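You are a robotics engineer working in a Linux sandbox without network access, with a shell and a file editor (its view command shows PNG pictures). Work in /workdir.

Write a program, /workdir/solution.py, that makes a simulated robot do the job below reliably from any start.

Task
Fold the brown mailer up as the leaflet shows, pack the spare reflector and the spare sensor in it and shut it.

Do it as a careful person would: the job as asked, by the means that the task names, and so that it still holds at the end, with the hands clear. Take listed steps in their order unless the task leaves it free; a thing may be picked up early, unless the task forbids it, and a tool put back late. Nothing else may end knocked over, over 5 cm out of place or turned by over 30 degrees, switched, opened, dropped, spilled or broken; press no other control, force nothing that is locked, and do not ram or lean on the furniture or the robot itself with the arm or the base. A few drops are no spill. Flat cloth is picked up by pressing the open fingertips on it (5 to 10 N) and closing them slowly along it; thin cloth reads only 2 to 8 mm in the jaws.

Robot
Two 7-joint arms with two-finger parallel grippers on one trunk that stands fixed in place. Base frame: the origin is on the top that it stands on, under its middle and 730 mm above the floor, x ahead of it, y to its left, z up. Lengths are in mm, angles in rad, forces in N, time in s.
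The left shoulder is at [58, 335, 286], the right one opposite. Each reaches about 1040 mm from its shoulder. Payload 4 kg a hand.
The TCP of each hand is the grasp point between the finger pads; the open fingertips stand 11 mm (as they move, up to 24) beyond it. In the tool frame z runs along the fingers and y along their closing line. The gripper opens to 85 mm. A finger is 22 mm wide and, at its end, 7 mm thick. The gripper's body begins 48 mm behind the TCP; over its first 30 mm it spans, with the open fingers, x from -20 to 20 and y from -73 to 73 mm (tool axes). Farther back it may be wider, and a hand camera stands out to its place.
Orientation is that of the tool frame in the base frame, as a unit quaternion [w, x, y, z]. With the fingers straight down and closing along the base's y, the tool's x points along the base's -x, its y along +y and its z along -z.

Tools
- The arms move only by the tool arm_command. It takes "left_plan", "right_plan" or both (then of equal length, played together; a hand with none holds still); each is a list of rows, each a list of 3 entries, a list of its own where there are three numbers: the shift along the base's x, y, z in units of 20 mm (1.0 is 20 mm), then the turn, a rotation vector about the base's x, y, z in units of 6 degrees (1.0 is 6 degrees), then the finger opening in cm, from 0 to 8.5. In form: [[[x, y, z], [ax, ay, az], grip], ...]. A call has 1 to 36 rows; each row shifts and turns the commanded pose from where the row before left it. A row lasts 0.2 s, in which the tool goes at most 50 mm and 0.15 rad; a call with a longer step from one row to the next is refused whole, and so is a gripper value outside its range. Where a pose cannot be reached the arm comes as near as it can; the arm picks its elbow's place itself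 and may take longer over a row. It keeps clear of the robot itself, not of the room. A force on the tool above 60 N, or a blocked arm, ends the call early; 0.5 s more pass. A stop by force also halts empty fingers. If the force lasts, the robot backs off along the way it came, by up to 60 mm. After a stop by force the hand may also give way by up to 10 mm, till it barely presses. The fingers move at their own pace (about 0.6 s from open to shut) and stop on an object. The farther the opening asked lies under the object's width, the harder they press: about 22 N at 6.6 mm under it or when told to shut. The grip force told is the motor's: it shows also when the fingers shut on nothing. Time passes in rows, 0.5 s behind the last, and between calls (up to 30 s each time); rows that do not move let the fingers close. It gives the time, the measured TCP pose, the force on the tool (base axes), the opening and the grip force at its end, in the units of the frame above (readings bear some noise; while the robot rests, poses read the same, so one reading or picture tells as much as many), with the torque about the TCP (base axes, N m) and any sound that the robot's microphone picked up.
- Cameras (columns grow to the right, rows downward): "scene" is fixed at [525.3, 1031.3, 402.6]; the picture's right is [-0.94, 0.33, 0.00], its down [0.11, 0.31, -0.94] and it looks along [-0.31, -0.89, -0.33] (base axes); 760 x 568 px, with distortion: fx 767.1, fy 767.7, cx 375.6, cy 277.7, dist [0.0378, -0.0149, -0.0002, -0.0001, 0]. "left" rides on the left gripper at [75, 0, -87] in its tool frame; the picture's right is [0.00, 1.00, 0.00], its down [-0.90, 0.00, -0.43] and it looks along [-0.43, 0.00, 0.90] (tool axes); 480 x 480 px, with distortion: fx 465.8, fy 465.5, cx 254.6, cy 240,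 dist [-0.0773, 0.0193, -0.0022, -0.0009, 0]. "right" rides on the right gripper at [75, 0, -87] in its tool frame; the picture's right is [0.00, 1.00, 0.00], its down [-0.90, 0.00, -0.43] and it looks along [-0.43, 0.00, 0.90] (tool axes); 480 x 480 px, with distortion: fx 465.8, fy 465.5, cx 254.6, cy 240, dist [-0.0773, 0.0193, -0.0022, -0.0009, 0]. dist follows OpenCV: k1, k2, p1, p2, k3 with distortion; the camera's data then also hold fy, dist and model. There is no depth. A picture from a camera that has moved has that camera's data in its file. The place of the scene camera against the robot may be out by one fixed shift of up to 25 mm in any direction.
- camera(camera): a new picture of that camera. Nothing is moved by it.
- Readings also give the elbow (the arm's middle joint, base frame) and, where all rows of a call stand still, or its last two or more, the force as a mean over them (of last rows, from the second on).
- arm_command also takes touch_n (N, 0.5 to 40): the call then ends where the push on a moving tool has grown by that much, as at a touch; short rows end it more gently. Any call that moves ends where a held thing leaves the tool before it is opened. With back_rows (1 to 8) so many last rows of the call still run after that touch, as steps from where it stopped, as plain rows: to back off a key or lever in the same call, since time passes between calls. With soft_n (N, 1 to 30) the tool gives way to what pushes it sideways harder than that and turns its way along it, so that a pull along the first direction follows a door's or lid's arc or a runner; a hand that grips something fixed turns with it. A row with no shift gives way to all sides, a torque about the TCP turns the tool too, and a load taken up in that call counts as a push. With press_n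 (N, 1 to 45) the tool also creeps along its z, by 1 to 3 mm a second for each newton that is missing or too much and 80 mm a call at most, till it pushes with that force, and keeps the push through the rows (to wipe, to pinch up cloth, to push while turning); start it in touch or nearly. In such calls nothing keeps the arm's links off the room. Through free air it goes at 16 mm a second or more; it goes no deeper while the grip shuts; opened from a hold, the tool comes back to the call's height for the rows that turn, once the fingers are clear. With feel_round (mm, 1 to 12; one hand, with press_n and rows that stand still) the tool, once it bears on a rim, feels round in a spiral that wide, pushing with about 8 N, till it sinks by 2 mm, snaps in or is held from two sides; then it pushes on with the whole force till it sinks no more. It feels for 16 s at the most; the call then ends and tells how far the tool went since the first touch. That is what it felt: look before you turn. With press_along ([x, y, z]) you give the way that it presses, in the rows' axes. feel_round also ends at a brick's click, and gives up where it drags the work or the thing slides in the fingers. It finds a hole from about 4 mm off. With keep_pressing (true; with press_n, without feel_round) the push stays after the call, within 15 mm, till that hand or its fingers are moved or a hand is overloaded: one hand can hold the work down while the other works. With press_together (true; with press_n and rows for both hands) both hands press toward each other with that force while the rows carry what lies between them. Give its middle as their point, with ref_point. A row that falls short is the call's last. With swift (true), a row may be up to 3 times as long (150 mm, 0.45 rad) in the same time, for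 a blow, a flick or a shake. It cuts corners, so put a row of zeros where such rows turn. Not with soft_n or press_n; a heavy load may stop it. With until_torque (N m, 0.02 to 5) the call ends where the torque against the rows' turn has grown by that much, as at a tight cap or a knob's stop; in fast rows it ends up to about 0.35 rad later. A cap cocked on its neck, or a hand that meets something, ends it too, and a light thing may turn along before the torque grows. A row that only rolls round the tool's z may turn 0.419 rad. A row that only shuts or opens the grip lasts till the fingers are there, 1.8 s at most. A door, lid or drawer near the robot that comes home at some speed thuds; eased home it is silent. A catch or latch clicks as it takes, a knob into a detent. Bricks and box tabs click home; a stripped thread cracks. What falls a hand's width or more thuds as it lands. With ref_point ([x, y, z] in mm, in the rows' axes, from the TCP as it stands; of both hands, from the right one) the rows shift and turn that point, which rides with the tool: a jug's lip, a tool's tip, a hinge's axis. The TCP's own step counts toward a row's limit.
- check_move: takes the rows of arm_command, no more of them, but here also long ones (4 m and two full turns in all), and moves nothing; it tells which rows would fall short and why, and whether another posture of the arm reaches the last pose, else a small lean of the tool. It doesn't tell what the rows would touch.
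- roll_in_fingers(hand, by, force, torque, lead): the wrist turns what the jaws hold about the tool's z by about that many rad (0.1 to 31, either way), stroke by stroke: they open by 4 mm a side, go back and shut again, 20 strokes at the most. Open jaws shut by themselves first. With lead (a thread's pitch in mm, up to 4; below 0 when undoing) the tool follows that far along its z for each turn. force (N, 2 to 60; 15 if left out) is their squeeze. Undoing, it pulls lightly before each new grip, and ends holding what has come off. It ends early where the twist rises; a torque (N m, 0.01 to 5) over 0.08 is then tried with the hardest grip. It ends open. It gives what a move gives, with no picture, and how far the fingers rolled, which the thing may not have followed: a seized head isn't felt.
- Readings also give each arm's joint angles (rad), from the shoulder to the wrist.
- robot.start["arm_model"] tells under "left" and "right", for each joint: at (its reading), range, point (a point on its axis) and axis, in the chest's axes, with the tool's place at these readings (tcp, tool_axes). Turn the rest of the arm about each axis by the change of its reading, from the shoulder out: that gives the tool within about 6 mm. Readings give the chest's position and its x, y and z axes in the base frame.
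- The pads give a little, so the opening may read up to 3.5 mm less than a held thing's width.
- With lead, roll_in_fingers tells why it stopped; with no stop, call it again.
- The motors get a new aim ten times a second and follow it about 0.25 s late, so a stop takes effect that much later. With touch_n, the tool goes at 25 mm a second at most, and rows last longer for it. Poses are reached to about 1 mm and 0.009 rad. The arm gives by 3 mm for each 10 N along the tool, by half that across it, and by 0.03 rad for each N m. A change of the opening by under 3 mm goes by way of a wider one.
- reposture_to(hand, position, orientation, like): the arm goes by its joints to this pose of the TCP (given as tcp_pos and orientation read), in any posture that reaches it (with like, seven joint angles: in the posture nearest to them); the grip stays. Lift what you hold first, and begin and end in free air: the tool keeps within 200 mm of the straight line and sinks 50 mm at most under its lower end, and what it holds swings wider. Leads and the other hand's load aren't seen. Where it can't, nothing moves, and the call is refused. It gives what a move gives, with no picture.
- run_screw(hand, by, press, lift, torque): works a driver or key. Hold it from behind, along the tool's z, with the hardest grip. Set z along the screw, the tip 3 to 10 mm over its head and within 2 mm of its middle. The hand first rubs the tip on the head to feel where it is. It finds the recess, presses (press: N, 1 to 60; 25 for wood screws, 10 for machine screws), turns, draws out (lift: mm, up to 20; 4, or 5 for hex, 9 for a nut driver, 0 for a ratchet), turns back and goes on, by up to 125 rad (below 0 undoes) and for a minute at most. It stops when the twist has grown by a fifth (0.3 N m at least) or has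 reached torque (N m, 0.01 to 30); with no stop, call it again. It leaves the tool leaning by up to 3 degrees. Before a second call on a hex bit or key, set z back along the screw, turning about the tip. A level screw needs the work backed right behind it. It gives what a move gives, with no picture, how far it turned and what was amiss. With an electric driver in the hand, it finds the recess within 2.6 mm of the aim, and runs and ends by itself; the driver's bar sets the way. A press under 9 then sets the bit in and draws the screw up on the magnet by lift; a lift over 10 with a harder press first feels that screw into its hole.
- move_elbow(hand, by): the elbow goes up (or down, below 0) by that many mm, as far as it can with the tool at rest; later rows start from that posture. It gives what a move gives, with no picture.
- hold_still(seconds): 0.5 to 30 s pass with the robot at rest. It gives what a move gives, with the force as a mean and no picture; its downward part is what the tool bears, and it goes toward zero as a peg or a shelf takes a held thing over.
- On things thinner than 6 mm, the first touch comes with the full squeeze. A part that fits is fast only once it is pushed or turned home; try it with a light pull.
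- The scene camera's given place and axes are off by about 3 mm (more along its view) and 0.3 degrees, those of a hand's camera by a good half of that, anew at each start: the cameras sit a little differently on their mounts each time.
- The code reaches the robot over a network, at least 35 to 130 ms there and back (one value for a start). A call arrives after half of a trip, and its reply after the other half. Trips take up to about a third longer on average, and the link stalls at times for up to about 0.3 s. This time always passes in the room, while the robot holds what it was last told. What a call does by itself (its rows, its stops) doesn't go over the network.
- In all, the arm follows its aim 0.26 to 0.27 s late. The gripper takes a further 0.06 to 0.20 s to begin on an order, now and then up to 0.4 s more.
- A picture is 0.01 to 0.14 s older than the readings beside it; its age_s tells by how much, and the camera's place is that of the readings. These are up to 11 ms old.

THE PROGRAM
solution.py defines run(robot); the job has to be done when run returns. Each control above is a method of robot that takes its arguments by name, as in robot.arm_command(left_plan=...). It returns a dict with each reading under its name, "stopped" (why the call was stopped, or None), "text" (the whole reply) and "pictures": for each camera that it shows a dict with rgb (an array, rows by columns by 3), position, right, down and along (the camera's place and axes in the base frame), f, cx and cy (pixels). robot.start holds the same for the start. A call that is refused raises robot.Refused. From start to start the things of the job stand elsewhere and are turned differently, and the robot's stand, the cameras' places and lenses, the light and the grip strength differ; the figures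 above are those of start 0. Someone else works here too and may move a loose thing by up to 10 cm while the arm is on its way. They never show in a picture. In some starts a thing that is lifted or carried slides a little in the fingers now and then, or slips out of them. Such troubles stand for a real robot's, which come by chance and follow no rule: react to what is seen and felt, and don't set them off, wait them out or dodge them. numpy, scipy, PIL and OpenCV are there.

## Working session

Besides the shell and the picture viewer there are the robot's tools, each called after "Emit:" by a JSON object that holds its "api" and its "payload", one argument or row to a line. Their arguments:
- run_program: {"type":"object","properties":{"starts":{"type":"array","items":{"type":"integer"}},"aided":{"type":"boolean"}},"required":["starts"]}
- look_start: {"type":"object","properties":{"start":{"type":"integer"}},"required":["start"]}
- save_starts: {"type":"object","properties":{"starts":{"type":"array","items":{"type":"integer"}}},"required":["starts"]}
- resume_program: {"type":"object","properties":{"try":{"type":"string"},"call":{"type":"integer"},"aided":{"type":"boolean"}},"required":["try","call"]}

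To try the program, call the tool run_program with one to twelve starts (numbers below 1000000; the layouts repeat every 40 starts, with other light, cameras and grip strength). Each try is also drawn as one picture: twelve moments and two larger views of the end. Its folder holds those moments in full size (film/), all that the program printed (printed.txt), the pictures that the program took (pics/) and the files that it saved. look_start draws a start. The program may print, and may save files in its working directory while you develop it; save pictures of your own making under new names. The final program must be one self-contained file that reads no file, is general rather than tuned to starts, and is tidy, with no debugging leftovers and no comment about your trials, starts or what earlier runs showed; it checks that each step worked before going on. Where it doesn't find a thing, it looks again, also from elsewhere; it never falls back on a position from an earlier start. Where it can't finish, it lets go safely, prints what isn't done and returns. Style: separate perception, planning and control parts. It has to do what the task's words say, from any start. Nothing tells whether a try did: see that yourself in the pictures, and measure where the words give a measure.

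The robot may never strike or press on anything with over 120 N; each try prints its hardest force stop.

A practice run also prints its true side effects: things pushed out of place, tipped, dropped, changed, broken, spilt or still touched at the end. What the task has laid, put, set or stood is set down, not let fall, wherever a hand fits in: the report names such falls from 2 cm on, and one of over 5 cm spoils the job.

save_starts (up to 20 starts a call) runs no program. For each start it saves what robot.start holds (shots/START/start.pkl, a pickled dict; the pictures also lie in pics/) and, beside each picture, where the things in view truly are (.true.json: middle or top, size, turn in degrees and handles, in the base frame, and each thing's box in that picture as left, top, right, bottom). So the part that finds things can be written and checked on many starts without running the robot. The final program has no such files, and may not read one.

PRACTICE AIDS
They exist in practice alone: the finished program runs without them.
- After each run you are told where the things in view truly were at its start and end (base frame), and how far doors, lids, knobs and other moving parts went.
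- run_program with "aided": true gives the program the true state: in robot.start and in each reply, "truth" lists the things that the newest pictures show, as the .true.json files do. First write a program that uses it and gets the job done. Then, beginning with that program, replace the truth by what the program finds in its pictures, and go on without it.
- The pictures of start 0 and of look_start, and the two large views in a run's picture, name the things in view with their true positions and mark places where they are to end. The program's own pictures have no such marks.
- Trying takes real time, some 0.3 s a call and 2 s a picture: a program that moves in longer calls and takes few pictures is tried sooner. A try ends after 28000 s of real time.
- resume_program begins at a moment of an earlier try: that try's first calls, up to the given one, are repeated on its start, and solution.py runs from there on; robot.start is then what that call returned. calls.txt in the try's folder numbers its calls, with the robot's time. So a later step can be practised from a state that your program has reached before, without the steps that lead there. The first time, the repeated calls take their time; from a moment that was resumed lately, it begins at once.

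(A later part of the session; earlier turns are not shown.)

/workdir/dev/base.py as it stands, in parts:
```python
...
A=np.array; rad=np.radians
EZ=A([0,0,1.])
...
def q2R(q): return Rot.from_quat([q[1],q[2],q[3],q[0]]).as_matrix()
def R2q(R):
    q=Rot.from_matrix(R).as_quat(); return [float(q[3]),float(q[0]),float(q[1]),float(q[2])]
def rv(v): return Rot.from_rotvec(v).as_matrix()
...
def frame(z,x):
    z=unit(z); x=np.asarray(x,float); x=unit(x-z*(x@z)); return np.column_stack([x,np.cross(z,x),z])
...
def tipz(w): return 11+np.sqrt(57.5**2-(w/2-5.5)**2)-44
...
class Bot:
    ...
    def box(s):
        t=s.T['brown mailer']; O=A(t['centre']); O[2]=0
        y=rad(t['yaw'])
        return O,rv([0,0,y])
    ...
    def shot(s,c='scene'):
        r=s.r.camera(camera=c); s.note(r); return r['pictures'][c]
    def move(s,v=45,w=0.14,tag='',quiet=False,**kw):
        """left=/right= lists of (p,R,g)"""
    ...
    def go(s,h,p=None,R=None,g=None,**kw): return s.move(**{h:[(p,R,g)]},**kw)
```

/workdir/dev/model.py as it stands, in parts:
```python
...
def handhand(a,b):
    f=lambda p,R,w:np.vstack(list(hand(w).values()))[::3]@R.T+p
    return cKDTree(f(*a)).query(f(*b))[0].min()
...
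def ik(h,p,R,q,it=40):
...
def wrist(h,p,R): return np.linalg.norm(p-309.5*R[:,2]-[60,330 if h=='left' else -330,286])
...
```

View /workdir/runs/014_start14/film.png

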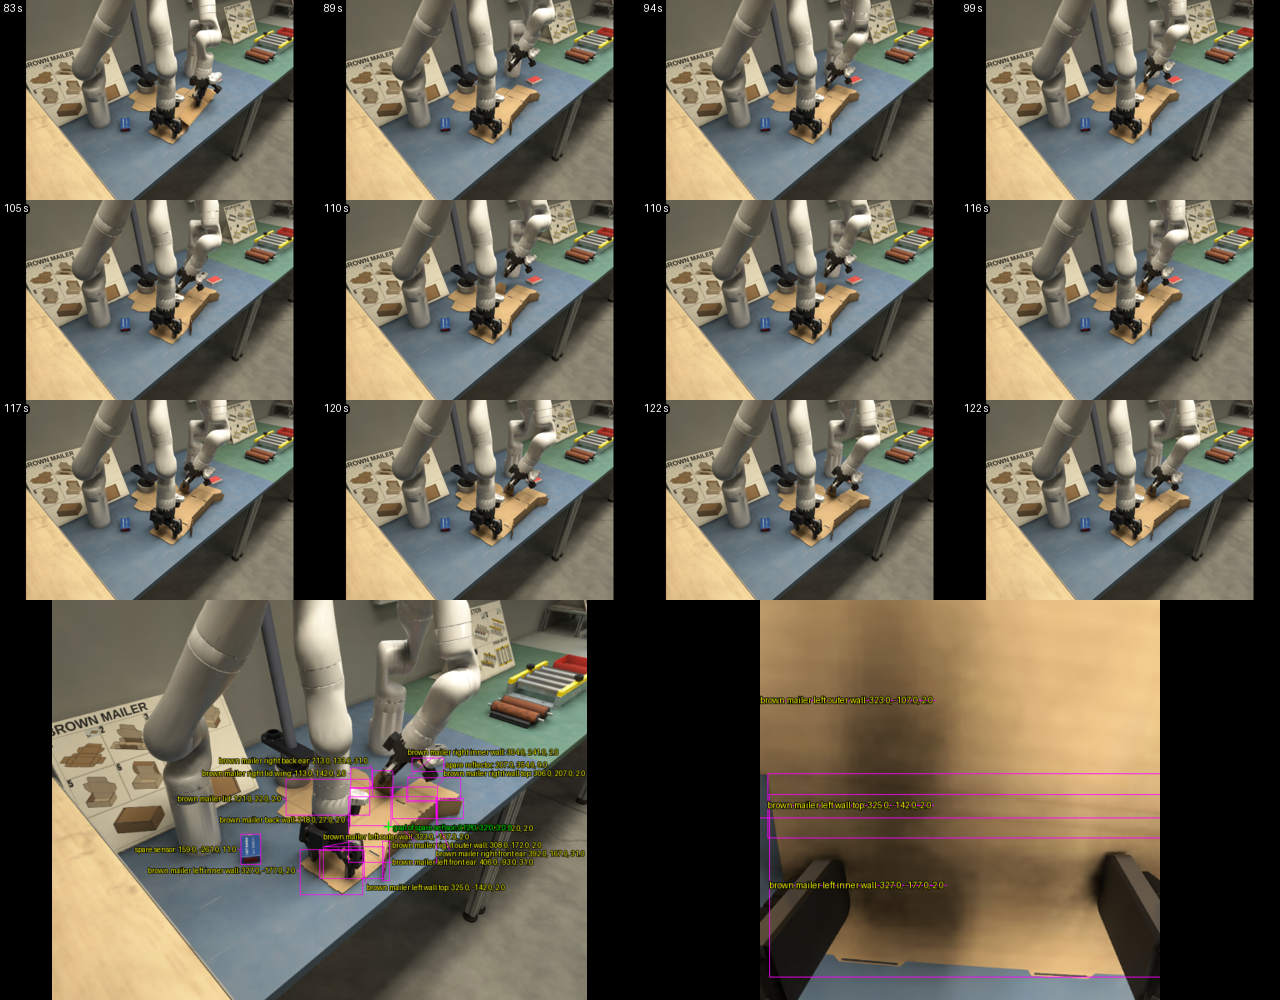

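```bash
cd /workdir; ls runs/002_start1/pics runs/004_start9/pics runs/005_start15/pics; ls runs/00[245]*/; cat dev/p1.py dev/p2.py dev/p4.py
```

```text
runs/002_start1/pics:
000_left.json
000_left.png
000_right.json
000_right.png
000_scene.json
000_scene.png

runs/004_start9/pics:
000_left.json
000_left.png
000_right.json
000_right.png
000_scene.json
000_scene.png
004_left.json
004_left.png

runs/005_start15/pics:
000_left.json
000_left.png
000_right.json
000_right.png
000_scene.json
000_scene.png
003_right.json
003_right.png
006_right.json
006_right.png
008_right.json
008_right.png
010_right.json
010_right.png
012_right.json
012_right.png
015_right.json
015_right.png
017_right.json
017_right.png
019_right.json
019_right.png
023_right.json
023_right.png
runs/002_start1/:
pics

runs/004_start9/:
calls.txt
film
film.png
pics
printed.txt
solution.py

runs/005_start15/:
calls.txt
film
film.png
pics
printed.txt
solution.py
views.pkl
def run(robot):
    b=Bot(robot)
    print(dir(robot))
    p,R=campose(np.array([200,230,330.]),[473,209,133],[0,0,1])
    print(p,R)
    b.go('left',[400,100,400],b.pose('left')[1])
    p,R=campose(np.array([250,150,420.]),[473,209,133],[0,0,1])
    try:
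        b.last=robot.reposture_to(hand='left',position=list(p),orientation=R2q(R)); print(b.last['text'])
    except Exception as e: print(e)
    r=robot.camera(camera='left'); print(r['text'], r.keys())
    for y in (130,230,330):
        p,R=campose(np.array([300,y,330.]),[473,y-20,160],[0,0,1])
        r=b.go('left',p,R); print(r['pictures'].keys())
    print(r['text'])
    print(r.get('truth'))
def run(robot):
    b=Bot(robot)
    out=[]
    def shot(h):
        r=robot.camera(camera=h); out.append((r['pictures'][h],r.get('truth')))
    b.go('left',[420,380,330],b.pose('left')[1])
    for (x,y,z) in [(320,0,470),(380,-100,270),(380,-170,270),(290,-150,270),(230,-90,270),(150,-60,300),(100,-40,330),(330,60,270)]:
        p,R=campose(np.array([x,y,z],float),[x,y,0],[-1,0,0])
        b.go('right',p,R); shot('right')
    b.go('right',[300,-150,300],frame([0,0,-1],[-1,0,0]))
    p,R=campose(np.array([260,-60,230.]),[0,0,20],[0,0,1])
    b.go('right',p,R); shot('right')
    pickle.dump(out,open('views.pkl','wb'))
def run(robot):
    b=Bot(robot); out=[]
    C=A([430,-120,250.])
    b.go('right',C,frame(-EZ,[-1,0,0]),quiet=True)
    for d,zz in ((400,100),(170,10)):
        p,R=campose(C+[0,d,zz],C+[0,0,zz],[0,0,1])
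        b.go('left',p,R); b.go('left',p,R,quiet=True)
        for x,g in (([-1,0,0],85),([-1,0,0],0),([0,1,0],0),([0,1,0],40),([0,1,0],85)):
            b.go('right',C,frame(-EZ,x),g,quiet=True); b.move(right=[(None,None,None)]*4,quiet=True)
            out.append((b.shot('left'),b.pose('right'),g))
    pickle.dump(out,open('views.pkl','wb'))
```

View /workdir/runs/014_start14/pics/116_scene.png

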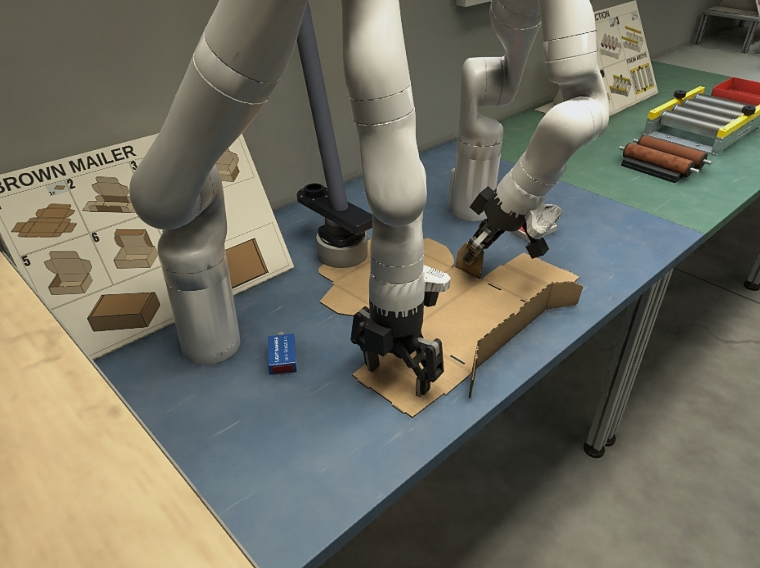

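```bash
cd /workdir; for r in 010 011 012 013; do echo "== $r"; sed -n '/^def run/,$p' runs/${r}_start14/solution.py; done; echo; cut -c1-190 runs/010_start14/printed.txt | head -60
```

```text
== 010
def run(robot):
    b=Bot(robot); O,M=b.box(); U,V=M[:,0],M[:,1]
    P=lambda u,v,z: O+M@[u,v,z]
    def tip(R,w,yy): return R@[0,yy,tipz(w)]
    Rl=rv(V*rad(0))@rv(-U*rad(22))@frame(-EZ,V); tl=tip(Rl,85,0)
    Rr=frame(-EZ,U)
    b.move(left=[(P(40,25,150),Rl,85)],right=[(P(0,-150,150),Rr,0)],quiet=True)
    b.move(left=[(P(40,25,20)-tl,Rl,85)],right=[(P(0,-150,40),Rr,0)],quiet=True)
    b.go('left',P(40,25,-2)-tl,v=3)
    s=np.sign(Rr[:,1]@V); t=tip(Rr,0,s*7)
    u=-25
    b.go('right',P(u,-135,15)-t,quiet=True)
    b.go('right',P(u,-135,-0.3)-t,v=4)
    b.go('right',P(u,-119,-0.3)-t,v=3)
    for v,z in ((-119,6),(-118,12),(-115,20),(-108,30),(-97,40)):
        b.go('right',P(u,v,z)-t,v=4)
    b.go('right',P(u,-140,20)-t,v=10,tag='rel')
    b.go('right',P(u,-140,2)-t,v=10,tag='rel')
    b.shot()
    for a in (90,110,130):
        b.go('right',P(u,-125,3)-t,v=10,quiet=True)
        b.go('right',P(u,-100,30)-t,v=10)
        for aa in range(70,a+1,20):
            b.go('right',P(u,-66.5-50*np.cos(rad(aa))-1.5*np.sin(rad(aa)),1.5+50*np.sin(rad(aa)))-t,v=10,tag=str(aa))
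        b.go('right',P(u,-70,50)-t,v=10,quiet=True)
        b.go('right',P(u,-140,30)-t,v=10,tag='rel')
        b.move(right=[(None,None,None)]*20,tag='wait')
    b.shot()
== 011
def run(robot):
    b=Bot(robot); b.g['right']=0; b.shot(); O,M=b.box(); U,V=M[:,0],M[:,1]
    P=lambda u,v,z: O+M@[u,v,z]
    def tip(R,w,yy): return R@[0,yy,tipz(w)]
    Rl=frame(-EZ,U); tl=tip(Rl,85,0)
    Rr=frame(-EZ,U)
    b.go('left',b.c['left'][0]+EZ*40,quiet=True)
    b.go('left',P(200,0,40)-tl,Rl,quiet=True)
    b.go('left',P(200,0,10)-tl,Rl,quiet=True)
    b.go('left',P(200,0,-4)-tl,v=3)
    s=np.sign(Rr[:,1]@V); t=tip(Rr,0,s*7); u=20
    b.go('right',P(u,-100,30)-t,v=10,quiet=True)
    for aa in (70,90,110,130,150,160,170,175,180):
        b.go('right',P(u,-66.5-50*np.cos(rad(aa))-1.5*np.sin(rad(aa)),3+50*np.sin(rad(aa)))-t,v=10,tag=str(aa),quiet=aa<130)
    b.shot()
    for aa in (150,120,90,70):
        b.go('right',P(u,-66.5-50*np.cos(rad(aa))-1.5*np.sin(rad(aa)),3+50*np.sin(rad(aa)))-t,v=10,quiet=aa>70)
    b.go('right',P(u,-100,80)-t,quiet=True)
    b.go('right',P(u,-30,80)-t,quiet=True)
    t=tip(Rr,0,-s*7)
    for aa in (100,70,45,20,5,45,90):
        b.go('right',P(u,-66.5-50*np.cos(rad(aa))+1.5*np.sin(rad(aa)),3+50*np.sin(rad(aa)))-t,v=10,quiet=aa not in(5,90))
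== 012
def run(robot):
    b=Bot(robot); b.g['right']=0; b.shot(); O,M=b.box(); U,V=M[:,0],M[:,1]
    P=lambda u,v,z: O+M@[u,v,z]
    def tip(R,w,yy): return R@[0,yy,tipz(w)]
    Rl=frame(-EZ,-V)
    Rr=frame(-EZ,U); tr=tip(Rr,85,0)
    b.go('right',P(-25,-160,120),quiet=True)
    b.go('right',P(-205,0,100),Rr,85,quiet=True)
    b.go('right',P(-205,0,10)-tr,quiet=True)
    b.go('right',P(-205,0,-4)-tr,v=3)
    b.go('left',b.c['left'][0]+EZ*100,quiet=True)
    b.go('left',P(40,-150,120),Rl,0,quiet=True)
    t=tip(Rl,0,0)+V*8; u=40
    b.go('left',P(u,-120,35)-t,v=20,quiet=True)
    def wp(aa,r=48): return P(u,-66.5-r*np.cos(rad(aa))-1.5*np.sin(rad(aa)),3+r*np.sin(rad(aa)))-t
    for aa in (70,90,110,130,150,160,170,175,180):
        b.go('left',wp(aa),v=10,tag=str(aa),quiet=aa<130)
    b.shot()
    b.move(left=[(wp(aa),None,None) for aa in (150,120,90,70,60)],v=10)
== 013
def run(robot):
    b=Bot(robot); b.g['left']=0; b.shot(); O,M=b.box(); U,V=M[:,0],M[:,1]
    b.c['right']=(b.c['right'][0]-EZ*6.4,b.c['right'][1])
    P=lambda u,v,z: O+M@[u,v,z]
    R=rv(U*rad(25))@frame(-EZ,-V); print(R[:,2])
    dz=low(R,0,-EZ); t=R[:,2]*24.2; t[2]=0
    F=lambda u,v,z:P(u+7,v,z+dz)-t
    b.go('left',b.c['left'][0]+[30,0,90],quiet=True)
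    b.go('left',F(180,100,100),R,quiet=True)
    b.go('left',F(174,100,10),quiet=True)
    b.go('left',F(174,100,-0.5),v=3)
    b.go('left',F(161,100,-0.5),v=3)
    for u,z in ((161,6),(160,12),(157,20),(149,30),(138,40)):
        b.go('left',F(u,100,z),v=4)
    for aa in (70,90,110,130,150,160,165):
        b.go('left',F(104.5+50*np.cos(rad(aa))+1.5*np.sin(rad(aa)),100,3+50*np.sin(rad(aa))),v=10,quiet=aa<130)
    b.go('left',F(110,100,60),v=10,quiet=True)
    b.go('left',F(140,100,80),v=10)
    b.shot()

 l p[242.6  66.   16.4] e[ 0.4 -0.1  8.2] 0.2 F[-0.6 -1.  31.1] g85.7/1.1 | box [279.0, 33.0, 2.0] 102.0 t0  
 r p[423.4  38.9  23.8] e[ 0.3  0.8 -0.1] 0.3 F[ 0.1 -0.5  1.3] g0.0/23.6 | box [279.0, 33.0, 2.0] 102.0 t0  
 r p[414.6  35.6  24.5] e[7.2 0.9 0.6] 0.9 F[10.   1.3  0.9] g0.0/22.9 | box [278.0, 33.0, 2.0] 101.0 t0  
 r p[413.8  35.3  31.2] e[6.4 0.6 1. ] 0.9 F[10.3  1.2 -1.3] g0.0/23.4 | box [278.0, 33.0, 2.0] 101.0 t0 F=6 
 r p[412.7  34.7  36.6] e[6.2 0.2 0.4] 0.8 F[10.1  0.3 -1.4] g0.0/23.1 | box [278.0, 33.0, 2.0] 101.0 t0 F=12 
 r p[410.4  34.1  44.6] e[6.9 0.2 0.4] 0.7 F[ 9.2  1.7 -2. ] g0.0/23.2 | box [278.0, 32.0, 2.0] 101.0 t0 F=19 
 r p[404.2  32.8  57.3] e[7.5 0.3 3.1] 0.9 F[11.   1.5  1.4] g0.0/23.3 | box [278.0, 32.0, 2.0] 101.0 t0 F=32 
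 r p[395.   30.9  68.5] e[9.1 0.7 4.3] 1.2 F[10.5  1.3  5.9] g0.0/23.4 | box [278.0, 32.0, 2.0] 101.0 t0 F=46 
rel r p[428.3  39.1  43.1] e[ 0.3 -0.  -1.1] 0.3 F[-0.3 -1.4  0.2] g0.0/22.9 | box [278.0, 32.0, 2.0] 101.0 t0 F=19 
rel r p[427.9  39.   26.4] e[-0.1 -0.1  0.2] 0.1 F[ 0.4 -0.2  1. ] g0.0/23.4 | box [278.0, 32.0, 2.0] 101.0 t0 F=19 
 r p[394.6  32.8  58.7] e[5.7 2.  4.5] 0.8 F[7.7 4.5 4.7] g0.0/23.6 | box [278.0, 32.0, 2.0] 101.0 t0 F=57 
70 r p[376.   27.3  73. ] e[ 1.8 -0.4  0.3] 0.2 F[ 3.1 -0.2 -0.9] g0.0/23.0 | box [278.0, 32.0, 2.0] 101.0 t0 F=76 
90 r p[359.1  23.9  75.8] e[ 1.5 -0.2  0.1] 0.2 F[ 4.3  0.1 -1. ] g0.0/22.6 | box [278.0, 32.0, 2.0] 101.0 t0 F=92 
rel r p[429.5  39.7  54.9] e[1.5 0.6 0.7] 0.1 F[-0.2  0.5  0.4] g0.0/23.0 | box [278.0, 32.0, 2.0] 101.0 t0 F=46 
wait r p[429.1  39.5  54.9] e[1.1 0.4 0.7] 0.1 F[ 0.3 -0.8 -0.1] g0.0/23.6 | box [278.0, 32.0, 2.0] 101.0 t0 F=46 
 r p[389.5  29.7  54. ] e[ 0.6 -1.1 -0.2] 0.2 F[ 1.5  1.2 -0.8] g0.0/23.3 | box [278.0, 32.0, 2.0] 101.0 t0 F=63 
70 r p[374.6  26.9  73.9] e[ 0.4 -0.8  1.2] 0.1 F[ 1.5 -0.1 -2.1] g0.0/23.5 | box [278.0, 32.0, 2.0] 101.0 t0 F=78 
90 r p[359.3  23.7  75.7] e[ 1.7 -0.4 -0. ] 0.3 F[ 2.9  1.1 -1.4] g0.0/23.4 | box [278.0, 32.0, 2.0] 101.0 t0 F=92 
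110 r p[342.1  20.3  73.3] e[ 1.4 -0.3  0.6] 0.3 F[ 2.5 -0.4  1.4] g0.0/23.2 | box [278.0, 32.0, 2.0] 101.0 t0 F=108 
rel r p[427.5  39.4  55.3] e[-0.5  0.3  1.1] 0.3 F[-0.4 -0.7 -0.1] g0.0/23.1 | box [278.0, 32.0, 2.0] 101.0 t0 F=53 
wait r p[428.   38.8  55.8] e[ 0.  -0.3  1.6] 0.1 F[-0.9  0.6 -0.5] g0.0/23.2 | box [278.0, 32.0, 2.0] 101.0 t0 F=53 
 r p[390.   30.4  55.1] e[ 1.1 -0.4  0.9] 0.2 F[ 0.9 -0.3 -0.1] g0.0/23.7 | box [278.0, 32.0, 2.0] 101.0 t0 F=62 
70 r p[375.   26.5  73.7] e[ 0.8 -1.2  1. ] 0.2 F[ 1.3  0.3 -0.1] g0.0/23.4 | box [278.0, 32.0, 2.0] 101.0 t0 F=77 
90 r p[359.9  23.5  76.1] e[ 2.3 -0.6  0.4] 0.2 F[ 1.6  1.3 -1.2] g0.0/23.3 | box [278.0, 32.0, 2.0] 101.0 t0 F=92 
110 r p[343.   19.9  73.7] e[ 2.3 -0.7  1. ] 0.3 F[ 2.5  1.1 -0.3] g0.0/23.3 | box [278.0, 32.0, 2.0] 101.0 t0 F=108 
130 r p[327.5  16.9  66.2] e[ 1.7 -0.5  2.2] 0.3 F[2.6 1.5 0.9] g0.0/23.5 | box [278.0, 32.0, 2.0] 101.0 t0 F=125 
rel r p[429.   38.   54.3] e[ 1.  -1.1  0.1] 0.3 F[-0.2  0.9 -0.1] g0.0/23.4 | box [278.0, 32.0, 2.0] 101.0 t0 F=62 
wait r p[428.8  38.1  54.6] e[ 0.8 -1.   0.4] 0.1 F[-0.9  0.  -0.2] g0.0/22.9 | box [278.0, 32.0, 2.0] 101.0 t0 F=62 
```

```bash
cd /workdir; cat > dev/lib.py <<'EOF'
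EX=A([1.,0,0]); EY=A([0,1.,0])
def Rz(a): return rv(EZ*rad(a))
def tool(az,fwd=0,side=0):
    """fingers down, camera side toward azimuth az; wrist leaned toward +x by fwd and +y by side"""
    return rv(A([-rad(side),rad(fwd),0]))@frame(-EZ,Rz(az)@EX)
def corners(w,which=(1,-1)):
    t=tipz(w); c=[]
    for s in which:
        for x in (1,-1):
            c+=[(x*10.5,s*(w/2+6.5),t),(x*10.5,s*(w/2+.5),t),(x*11,s*(w/2+7),t-1),(x*11,s*(w/2),t-1),(x*8,s*(w/2+13),t-6.5)]
    return A(c)
def tipc(R,w): return R[:,2]*tipz(w)
def sup(R,w,d): return ((corners(w)@R.T-tipc(R,w))@d).max()
def stand(R,w,p):
    """TCP with the tips' middle over p and lowest corner at p's height"""
    return A(p,float)+EZ*sup(R,w,-EZ)-tipc(R,w)
def push(R,H,e0,n0,a,r,w=0):
    """closed tip on the outer face of a panel hinged at H (flat dir e0, folds toward n0), folded by a"""
    a=rad(a); e=e0*np.cos(a)+n0*np.sin(a); n=n0*np.cos(a)-e0*np.sin(a)
    return H+e*r-n*(1.5+sup(R,w,n))-tipc(R,w)
class Dev(Bot):
    def fix(s):
        s.O,s.M=s.box(); s.U,s.V=s.M[:,0],s.M[:,1]; s.W=s.M@Rz(-90)
    def P(s,u,v,z): return s.O+s.M@[u,v,z]
    def R(s,az,fwd=0,side=0): return s.W@tool(az,fwd,side)
    def az(s,h,R=None):
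        R=s.c[h][1] if R is None else R
        z=R[:,2]; x=rv(lg_to(z,-EZ))@R[:,0]; return np.degrees(np.arctan2(x[1],x[0]))
    def travel(s,h,p,R,g=None,z=None,**kw):
        """up, over (turning the way that the last joint allows), down"""
        p0,R0=s.c[h]; z=max(p0[2],p[2]) if z is None else z
        a0,a1=s.az(h),s.az(h,R); j=s.last[h+'_joint angles'][6]
        base=A([60,330 if h=='left' else -330]); b=lambda p,R:np.degrees(np.arctan2(*((p-309.5*R[:,2])[:2]-base)[::-1]))
        wrap=lambda a:(a+180)%360-180
        r0=wrap(a0-b(p0,R0)); r1=wrap(a1-b(p,R))
        d=r1-r0+b(p,R)-b(p0,R0)
        T0=lg_to(-EZ,R0[:,2]); T1=lg_to(-EZ,R[:,2]); n=int(abs(d)//60)+1
        L=[([p0[0],p0[1],z],R0,None)]
        for k in np.linspace(0,1,n+1)[1:]:
            q=p0+(p-p0)*k; q[2]=z; L.append((q,rv(T0+(T1-T0)*k)@tool(a0+d*k),g))
        L.append((p,R,g))
        return s.move(**{h:L},quiet=True,**kw)
    def hold(s,h,p,R,w=85,depth=7,z=None):
        s.travel(h,stand(R,w,p+EZ*8),R,w,z=z)
        s.go(h,stand(R,w,p-EZ*depth),v=5,tag='hold')
    def up(s,h,dz=60): s.go(h,s.c[h][0]+EZ*dz,quiet=True)
    def lift(s,h,R,H,e0,L,pre=8,top=40,z=None,quiet=True):
        """friction-lift the free edge of a flat panel; H hinge point at z=1.5"""
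        def F(d,zz): 
            q=H+e0*(d+7); q[2]=zz; return stand(R,0,q)
        s.travel(h,F(L+7,10),R,0,z=z)
        s.move(**{h:[(F(L+7,-0.5),R,0),(F(L-pre,-0.5),R,0)]},v=4,tag='pre')
        s.move(**{h:[(F(np.sqrt(L*L-zz*zz)-pre,zz),R,0) for zz in (6,12,20,30,40,55,70) if zz<=top]},v=4,tag='lift')
def lg_to(a,b):
    c=np.cross(a,b); n=np.linalg.norm(c)
    return c*0 if n<1e-9 else c/n*np.arctan2(n,a@b)
HAND={1:'left',-1:'right'}
EOF
cat > dev/fake.py <<'EOF'
"""dry run: python dev/fake.py prog.py [start]  -> reach, joint limits, hand-hand distance"""
import sys,pickle,json; sys.path.insert(0,'/workdir/dev')
from model import *
import model
class Fake:
    class Refused(Exception): pass
    def __init__(s,n,box):
        s.start=pickle.load(open(f'/workdir/shots/{n}/start.pkl','rb')); s.st=dict(s.start); s.n=0
        s.q={h:A(s.start[h+'_joint angles']) for h in('left','right')}
        s.p={h:(A(s.start[h+'_tcp_pos']),q2R(s.start[h+'_orientation']),85) for h in s.q}
        s.truth=[dict(name='brown mailer',centre=[box[0],box[1],2],yaw=box[2],tilt=0)]; s.start['truth']=s.truth
    def camera(s,camera): s.n+=1; return dict(truth=s.truth,pictures={camera:None},stopped=None,text='')
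    def hold_still(s,**k): return s.st
    def arm_command(s,**k):
        s.n+=1; P={h:k[h+'_plan'] for h in s.q if h+'_plan' in k}; bad={}; hh=1e9
        for i in range(len(next(iter(P.values())))):
            for h,rows in P.items():
                d,t,g=rows[i]; p,R,_=s.p[h]; p=p+A(d)*20; R=rv(rad(A(t)*6))@R; s.p[h]=(p,R,g*10)
                s.q[h],e=ik(h,p,R,s.q[h]); w=wrist(h,p,R)
                if e>1: bad[h+' ik']=max(bad.get(h+' ik',0),round(e))
                if w<252: bad[h+' wrist']=min(bad.get(h+' wrist',999),round(w))
                if abs(s.q[h][6])>2.85: bad[h+' j7']=round(s.q[h][6],2)
                if abs(s.q[h][5])>1.95: bad[h+' j6']=round(s.q[h][5],2)
            if np.linalg.norm(s.p['left'][0]-s.p['right'][0])<300 and i%2==0: hh=min(hh,handhand(s.p['left'],s.p['right']))
        if hh<35: bad['hh']=round(hh)
        if bad: print('   !!',s.n,bad,{h:s.p[h][0] for h in P})
        for h,(p,R,g) in s.p.items(): s.st.update({h+'_tcp_pos':list(p),h+'_orientation':R2q(R),h+'_opening':g,h+'_joint angles':list(s.q[h]),h+'_contact_force':[0,0,0]})
        s.st.update(stopped=None,text='',truth=s.truth); return dict(s.st)
if __name__=='__main__':
    G={}; exec(open(sys.argv[1]).read(),G); pr=print
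    G['print']=lambda *a,**k:None
    f=Fake(int(sys.argv[2]) if len(sys.argv)>2 else 14,(280,0,90)); G['run'](f); print('calls',f.n)
EOF
cat > dev/s1.py <<'EOF'
def drag(b):
    b.shot(); b.fix()
    b.travel('left',A([400,250,250.]),tool(0))
    R=b.R(-90); b.hold('right',b.P(-60,30,3),R,depth=4,z=200)
    O=A([280,0,0.]); M=Rz(90); p,R0=b.c['right']
    b.go('right',O+M@b.M.T@(p-b.O),M@b.M.T@R0,v=10,w=0.05,tag='drag'); b.up('right',15); b.fix()
def holder(b,s,z=None): b.hold(HAND[-s],b.P(-s*75,56,3),b.R(-s*90),z=z)
def front(b):
    holder(b,1); h='left'; R=b.R(90,0,15); H=b.P(25,-66.5,1.5)
    b.lift(h,R,H,-b.V,63,z=150)
    b.move(left=[(push(R,H,-b.V,EZ,a,50),R,0) for a in (60,75,90,105,120,130)],v=8,tag='130')
    b.r.hold_still(seconds=25)
    b.move(left=[(push(R,H,-b.V,EZ,a,50),R,0) for a in (120,105,90,70,50)],v=8,tag='rest')
    R2=b.R(90,20,5)
    b.move(left=[(push(R,H,-b.V,EZ,a,50),R,0) for a in (75,90,105)]+[(push(R2,H,-b.V,EZ,a,52),R2,0) for a in (120,135)],v=8,tag='135')
    for a in (150,160,168,174):
        b.go(h,push(R2,H,-b.V,EZ,a,52),v=3,tag=str(a))
    b.move(left=[(push(R2,H,-b.V,EZ,a,52),R2,0) for a in (150,135,120,100,80,60)],v=8,tag='rest')
def frontear(b,s):
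    h=HAND[s]; R=b.R(0,10); H=b.P(s*104.5,-66.5,32)
    b.travel(h,push(R,H,s*b.U,b.V,-55,45),R,0,z=130)
    b.move(**{h:[(push(R,H,s*b.U,b.V,a,45),R,0) for a in range(-40,141,20)]},v=10,tag='140')
    for a in (150,160,165): b.go(h,push(R,H,s*b.U,b.V,a,45),v=5,tag=str(a))
    b.move(**{h:[(push(R,H,s*b.U,b.V,a,45),R,0) for a in (140,120,100,80,65)]},v=10,tag='rest')
def backear(b,s):
    h=HAND[s]; R=b.R(0,25); H=b.P(s*104.5,98,1.5)
    b.lift(h,R,H,s*b.U,62.5,z=130)
    b.move(**{h:[(push(R,H,s*b.U,EZ,a,48),R,0) for a in (60,80,100,120,140,155,166)]},v=8,tag='166')
    b.move(**{h:[(push(R,H,s*b.U,EZ,a,48),R,0) for a in (140,120,100,80,65)]},v=10,tag='rest')
def chain(b,s):
    h=HAND[s]; R=b.R(0,20); H=b.P(s*108,0,1.5)
    b.lift(h,R,H,s*b.U,131,top=55,z=130)
    for a in (35,50,65,80,90,100): b.go(h,push(R,H,s*b.U,EZ,a,112),v=10,tag=str(a))
    b.move(**{h:[(push(R,H,s*b.U,EZ,a,112),R,0) for a in (80,60,40,25)]},v=10,tag='rest')
EOF
cat > dev/m.py <<'EOF'
def run(robot):
    b=Dev(robot); drag(b); front(b); frontear(b,1); backear(b,1); chain(b,1); b.shot()
EOF
cat dev/base.py dev/lib.py dev/s1.py dev/m.py > solution.py; time python dev/fake.py solution.py
```

```text
   !! 30 {'hh': 18} {'left': array([192.2,  59.7,  42.2])}
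   !! 31 {'hh': 20} {'left': array([192.2, 140.4,  59.7])}
calls 42
real	0m3.623s
user	0m2.897s
sys	0m0.164s
```

```bash
cd /workdir; sed -i 's/b.P(-s\*75,56,3)/b.P(-s*85,56,3)/' dev/s1.py; cat > mk.sh <<'EOF'
#!/bin/bash
# mk.sh files... : build solution.py from dev parts
cd /workdir; cat dev/base.py dev/lib.py "$@" > solution.py
EOF
chmod +x mk.sh; ./mk.sh dev/s1.py dev/m.py
```

```text
(no output)
```

Emit:
{"api": "run_program", "payload": {
  "starts": [14],
  "aided": true
}}

```text
start 14: the program ran to its end; ended at 125 s after 43 calls; force stops 0; side effects: mailer is still touched; mailer back is still touched; picture: runs/015_start14/film.png
truly, at the start (base frame, mm): brown mailer middle [279.0, 33.0, 2.0], turned 102.0 degrees; spare reflector middle [207.0, 354.0, 9.0], turned 82.0 degrees; brown mailer inside top [275.0, 32.0, 3.0], turned 102.0 degrees; spare sensor middle [159.0, -261.0, 11.0], turned 146.0 degrees; brown mailer left front ear middle [401.0, -79.0, 2.0], turned to -0.0 degrees (shut 90.0, open 0.0); brown mailer right front ear middle [346.0, 185.0, 2.0], turned to -0.0 degrees (shut 90.0, open 0.0); brown mailer left wall top middle [315.0, -138.0, 2.0], turned to 0.0 degrees (shut 90.0, open 0.0); brown mailer left outer wall middle [307.0, -104.0, 2.0], turned to 0.0 degrees (shut 90.0, open 0.0); brown mailer left inner wall middle [321.0, -172.0, 2.0], turned to 0.0 degrees (shut 90.0, open 0.0); brown mailer front wall middle [375.0, 53.0, 2.0], turned to 0.0 degrees (shut 90.0, open 0.0); brown mailer right outer wall middle [251.0, 170.0, 2.0], turned to 0.0 degrees (shut 90.0, open 0.0); brown mailer right wall top middle [244.0, 204.0, 2.0], turned to 0.0 degrees (shut 90.0, open 0.0); brown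 mailer right inner wall middle [237.0, 238.0, 2.0], turned to 0.0 degrees (shut 90.0, open 0.0); brown mailer left back ear middle [212.0, -118.0, 2.0], turned to 0.0 degrees (shut 90.0, open 0.0); brown mailer right back ear middle [157.0, 146.0, 2.0], turned to 0.0 degrees (shut 90.0, open 0.0); brown mailer back wall middle [183.0, 13.0, 2.0], turned to -0.0 degrees (shut 90.0, open 0.0)
truly, at the end (base frame, mm): brown mailer middle [276.0, 21.0, 2.0], turned 98.0 degrees; spare reflector middle [207.0, 354.0, 9.0], turned 82.0 degrees; brown mailer inside top [272.0, 20.0, 3.0], turned 98.0 degrees; spare sensor middle [159.0, -261.0, 11.0], turned 146.0 degrees; brown mailer right inner wall middle [246.0, 228.0, 2.0], turned to 0.0 degrees (shut 90.0, open 0.0); brown mailer left back ear middle [199.0, -127.0, 2.0], turned to 0.4 degrees (shut 90.0, open 0.0); brown mailer right wall top middle [251.0, 194.0, 2.0], turned to -0.0 degrees (shut 90.0, open 0.0); brown mailer left outer wall middle [296.0, -118.0, 2.0], turned to 0.1 degrees (shut 90.0, open 0.0); brown mailer right outer wall middle [256.0, 159.0, 2.0], turned to -0.0 degrees (shut 90.0, open 0.0); brown mailer back wall middle [179.0, 6.0, 2.0], turned to -0.0 degrees (shut 90.0, open 0.0); brown mailer left wall top middle [301.0, -153.0, 2.0], turned to -0.1 degrees (shut 90.0, open 0.0); brown mailer right front ear middle [352.0, 168.0, 2.0], turned to 0.5 degrees (shut 90.0, open 0.0); brown mailer left inner wall middle [306.0, -186.0, 2.0], turned to -0.1 degrees (shut 90.0, open 0.0); brown mailer left lid wing middle [99.0, -127.0, 2.0], turned to 0.2 degrees (shut 90.0, open 0.0); brown mailer right back ear middle [165.0, 113.0, 31.0], turned to 86.0 degrees (shut 90.0, open 0.0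); brown mailer left front ear middle [391.0, -99.0, 2.0], turned to -0.0 degrees (shut 90.0, open 0.0)
truly, parts that move: brown mailer left front ear turns from 90 (shut) to 0 (open) degrees: -0 at the start, -0 to -0 on the way, -0 at the end; brown mailer right front ear turns from 90 (shut) to 0 (open) degrees: -0 at the start, -0 to 0.5 on the way, 0.5 at the end; brown mailer left wall top turns from 90 (shut) to 0 (open) degrees: 0 at the start, -0.1 to 0 on the way, -0.1 at the end; brown mailer left outer wall turns from 90 (shut) to 0 (open) degrees: 0 at the start, 0 to 0.1 on the way, 0.1 at the end; brown mailer left inner wall turns from 90 (shut) to 0 (open) degrees: 0 at the start, -0.1 to 0 on the way, -0.1 at the end; brown mailer front wall turns from 90 (shut) to 0 (open) degrees: 0 at the start, 0 to 0.1 on the way, -0 at the end; brown mailer right outer wall turns from 90 (shut) to 0 (open) degrees: 0 at the start, 0 to 0.2 on the way, -0 at the end; brown mailer right wall top turns from 90 (shut) to 0 (open) degrees: 0 at the start, -0.1 to 0 on the way, -0 at the end
 -2.3 -0.6] 0.2 F[-0.3  0.3 -0.1] g0.0/23.3 | box [276.0, 13.0, 2.0] 98.0 t0  
168 l p[297.5  41.4  38.1] e[-1.6 -1.5 -0.1] 0.3 F[ 0.  -0.2 -0.1] g0.0/23.4 | box [276.0, 13.0, 2.0] 98.0 t0  
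174 l p[296.6  40.8  33.2] e[-1.4 -1.9 -0.4] 0.2 F[-0.2  0.3  0.1] g0.0/23.0 | box [276.0, 13.0, 2.0] 98.0 t0  
rest l p[387.1  53.2  60.4] e[-1.1 -0.6 -1. ] 0.2 F[0.  0.  0.8] g0.0/23.3 | box [276.0, 13.0, 2.0] 98.0 t0  
140 l p[294.8  94.7  54.9] e[-2.1 -2.  -1. ] 0.2 F[-0.1 -0.1  0.5] g0.0/23.3 | box [276.0, 13.0, 2.0] 98.0 t0  
150 l p[302.2  88.1  56.2] e[-1.1 -2.   0.3] 0.2 F[ 0.4 -0.3  0.3] g0.0/23.2 | box [276.0, 13.0, 2.0] 98.0 t0  
160 l p[310.9  82.5  55.2] e[-0.4 -2.2 -0.7] 0.2 F[ 0.7 -0.1  0.9] g0.0/23.2 | box [276.0, 13.0, 2.0] 98.0 t0  
165 l p[314.2  80.4  56.2] e[-1.2 -2.3  0.3] 0.2 F[-0.1  0.9 -0.1] g0.0/23.3 | box [276.0, 13.0, 2.0] 98.0 t0  
rest l p[296.6 151.8  55.4] e[-1.  -2.8 -0.5] 0.3 F[ 0.4  0.6 -0.4] g0.0/23.1 | box [276.0, 13.0, 2.0] 98.0 t0  
pre l p[168.8 170.7  26.4] e[-1.9  3.6  0.5] 0.9 F[ 0.4 11.4  2.9] g0.0/23.8 | box [276.0, 13.0, 2.0] 98.0 t0  
lift l p[170.6 153.9  66.3] e[-1.8  1.2 -0.1] 0.6 F[-1.   6.2  5.2] g0.0/23.3 | box [276.0, 12.0, 2.0] 99.0 t0 rbe=41 
166 l p[183.5  58.9  42.7] e[-0.1 -2.7  0.5] 0.2 F[-0.1  0.8  0.5] g0.0/23.7 | box [276.0, 24.0, 2.0] 99.0 t0 rbe=167 rW=1 
rest l p[173.7 140.5  59.3] e[-0.1 -1.1 -0.4] 0.1 F[-0.4 -0.1 -0.4] g0.0/23.5 | box [276.0, 24.0, 2.0] 99.0 t0 rbe=86 rW=1 
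pre l p[256.8 250.6  29.1] e[-0.4  0.4  3.2] 0.3 F[-1.8  4.8  8.2] g0.0/18.9 | box [276.0, 20.0, 2.0] 98.0 t0  
lift l p[258.8 236.2  81.7] e[ 0.1 -2.   0.3] 0.2 F[0.1 0.7 0.5] g0.0/23.6 | box [276.0, 20.0, 2.0] 98.0 t0 rbe=86 
35 l p[260.7 219.6  75.3] e[-0.1 -1.9  0.1] 0.3 F[ 0.7 -0.8  0.3] g0.0/23.3 | box [276.0, 20.0, 2.0] 98.0 t0 rbe=86 
50 l p[261.7 203.8  98.7] e[-1.  -1.9 -0.4] 0.2 F[ 0.8 -0.1  0.3] g0.0/23.7 | box [276.0, 20.0, 2.0] 98.0 t0 rbe=86 
65 l p[266.  182.  117.7] e[ 0.6 -1.5 -0.9] 0.2 F[ 0.  -0.2  0.2] g0.0/23.0 | box [276.0, 20.0, 2.0] 98.0 t0 rbe=86 
80 l p[268.4 154.4 132. ] e[-0.4 -1.6  0.2] 0.2 F[-0.2  0.1  0.3] g0.0/23.1 | box [276.0, 20.0, 2.0] 98.0 t0 rbe=86 
90 l p[270.4 134.  135.7] e[-0.9 -1.6 -0.6] 0.2 F[ 0.8 -0.1  0.5] g0.0/23.4 | box [276.0, 20.0, 2.0] 98.0 t0 rbe=86 
100 l p[272.1 113.2 137. ] e[-1.7 -2.1  0. ] 0.3 F[1.4 0.6 0.5] g0.0/23.0 | box [276.0, 21.0, 2.0] 98.0 t0 rbe=86 
rest l p[258.8 224.8  58.9] e[-1.1 -3.5  0.9] 0.1 F[ 0.2  0.3 -0.3] g0.0/23.3 | box [276.0, 21.0, 2.0] 98.0 t0 rbe=86
```

```bash
cd /workdir; head -12 runs/015_start14/printed.txt | cut -c1-200
```

```text
hold r p[260.7 -30.7  13.5] e[-1.4  1.2  3.5] 0.1 F[-1.4 -1.8 10.3] g85.7/0.6 | box [279.0, 33.0, 2.0] 102.0 t0  
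drag r p[250.1 -55.6  13.4] e[0.1 4.4 3.4] 0.9 F[0.3 3.3 7. ] g86.1/1.7 | box [278.0, 14.0, 2.0] 98.0 t0  
hold r p[232.2 -76.2  13. ] e[-0.6  2.   6. ] 0.3 F[ 0.5 -2.1 18.6] g85.6/1.1 | box [278.0, 13.0, 2.0] 97.0 t0  
pre l p[406.7  60.1  26.2] e[5.  0.4 0.6] 0.6 F[7.5 2.2 0.8] g0.0/23.6 | box [277.0, 13.0, 2.0] 98.0 t0  
lift l p[387.4  55.5  65.6] e[-0.1 -2.5 -0.5] 0.2 F[ 0.7  0.5 -0.9] g0.0/23.3 | box [276.0, 13.0, 2.0] 98.0 t0  
130 l p[314.8  47.2  68.7] e[-0.1 -1.8 -0.1] 0.2 F[ 0.6 -0.2 -0.5] g0.0/23.7 | box [276.0, 13.0, 2.0] 98.0 t0  
rest l p[383.4  54.8  51.3] e[-1.5 -2.8 -1.1] 0.2 F[-0.6 -0.1  0.3] g0.0/22.9 | box [276.0, 13.0, 2.0] 98.0 t0  
135 l p[315.   43.3  63.4] e[-0.9 -1.6 -1.1] 0.2 F[-0.9  0.3 -0.6] g0.0/23.9 | box [276.0, 13.0, 2.0] 98.0 t0  
150 l p[304.9  40.9  52.6] e[-1.1 -2.8 -0.6] 0.3 F[-0.6  0.4  0.6] g0.0/23.5 | box [276.0, 13.0, 2.0] 98.0 t0  
160 l p[299.6  40.8  43.6] e[-1.6 -2.3 -0.6] 0.2 F[-0.3  0.3 -0.1] g0.0/23.3 | box [276.0, 13.0, 2.0] 98.0 t0  
168 l p[297.5  41.4  38.1] e[-1.6 -1.5 -0.1] 0.3 F[ 0.  -0.2 -0.1] g0.0/23.4 | box [276.0, 13.0, 2.0] 98.0 t0  
174 l p[296.6  40.8  33.2] e[-1.4 -1.9 -0.4] 0.2 F[-0.2  0.3  0.1] g0.0/23.0 | box [276.0, 13.0, 2.0] 98.0 t0  
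```

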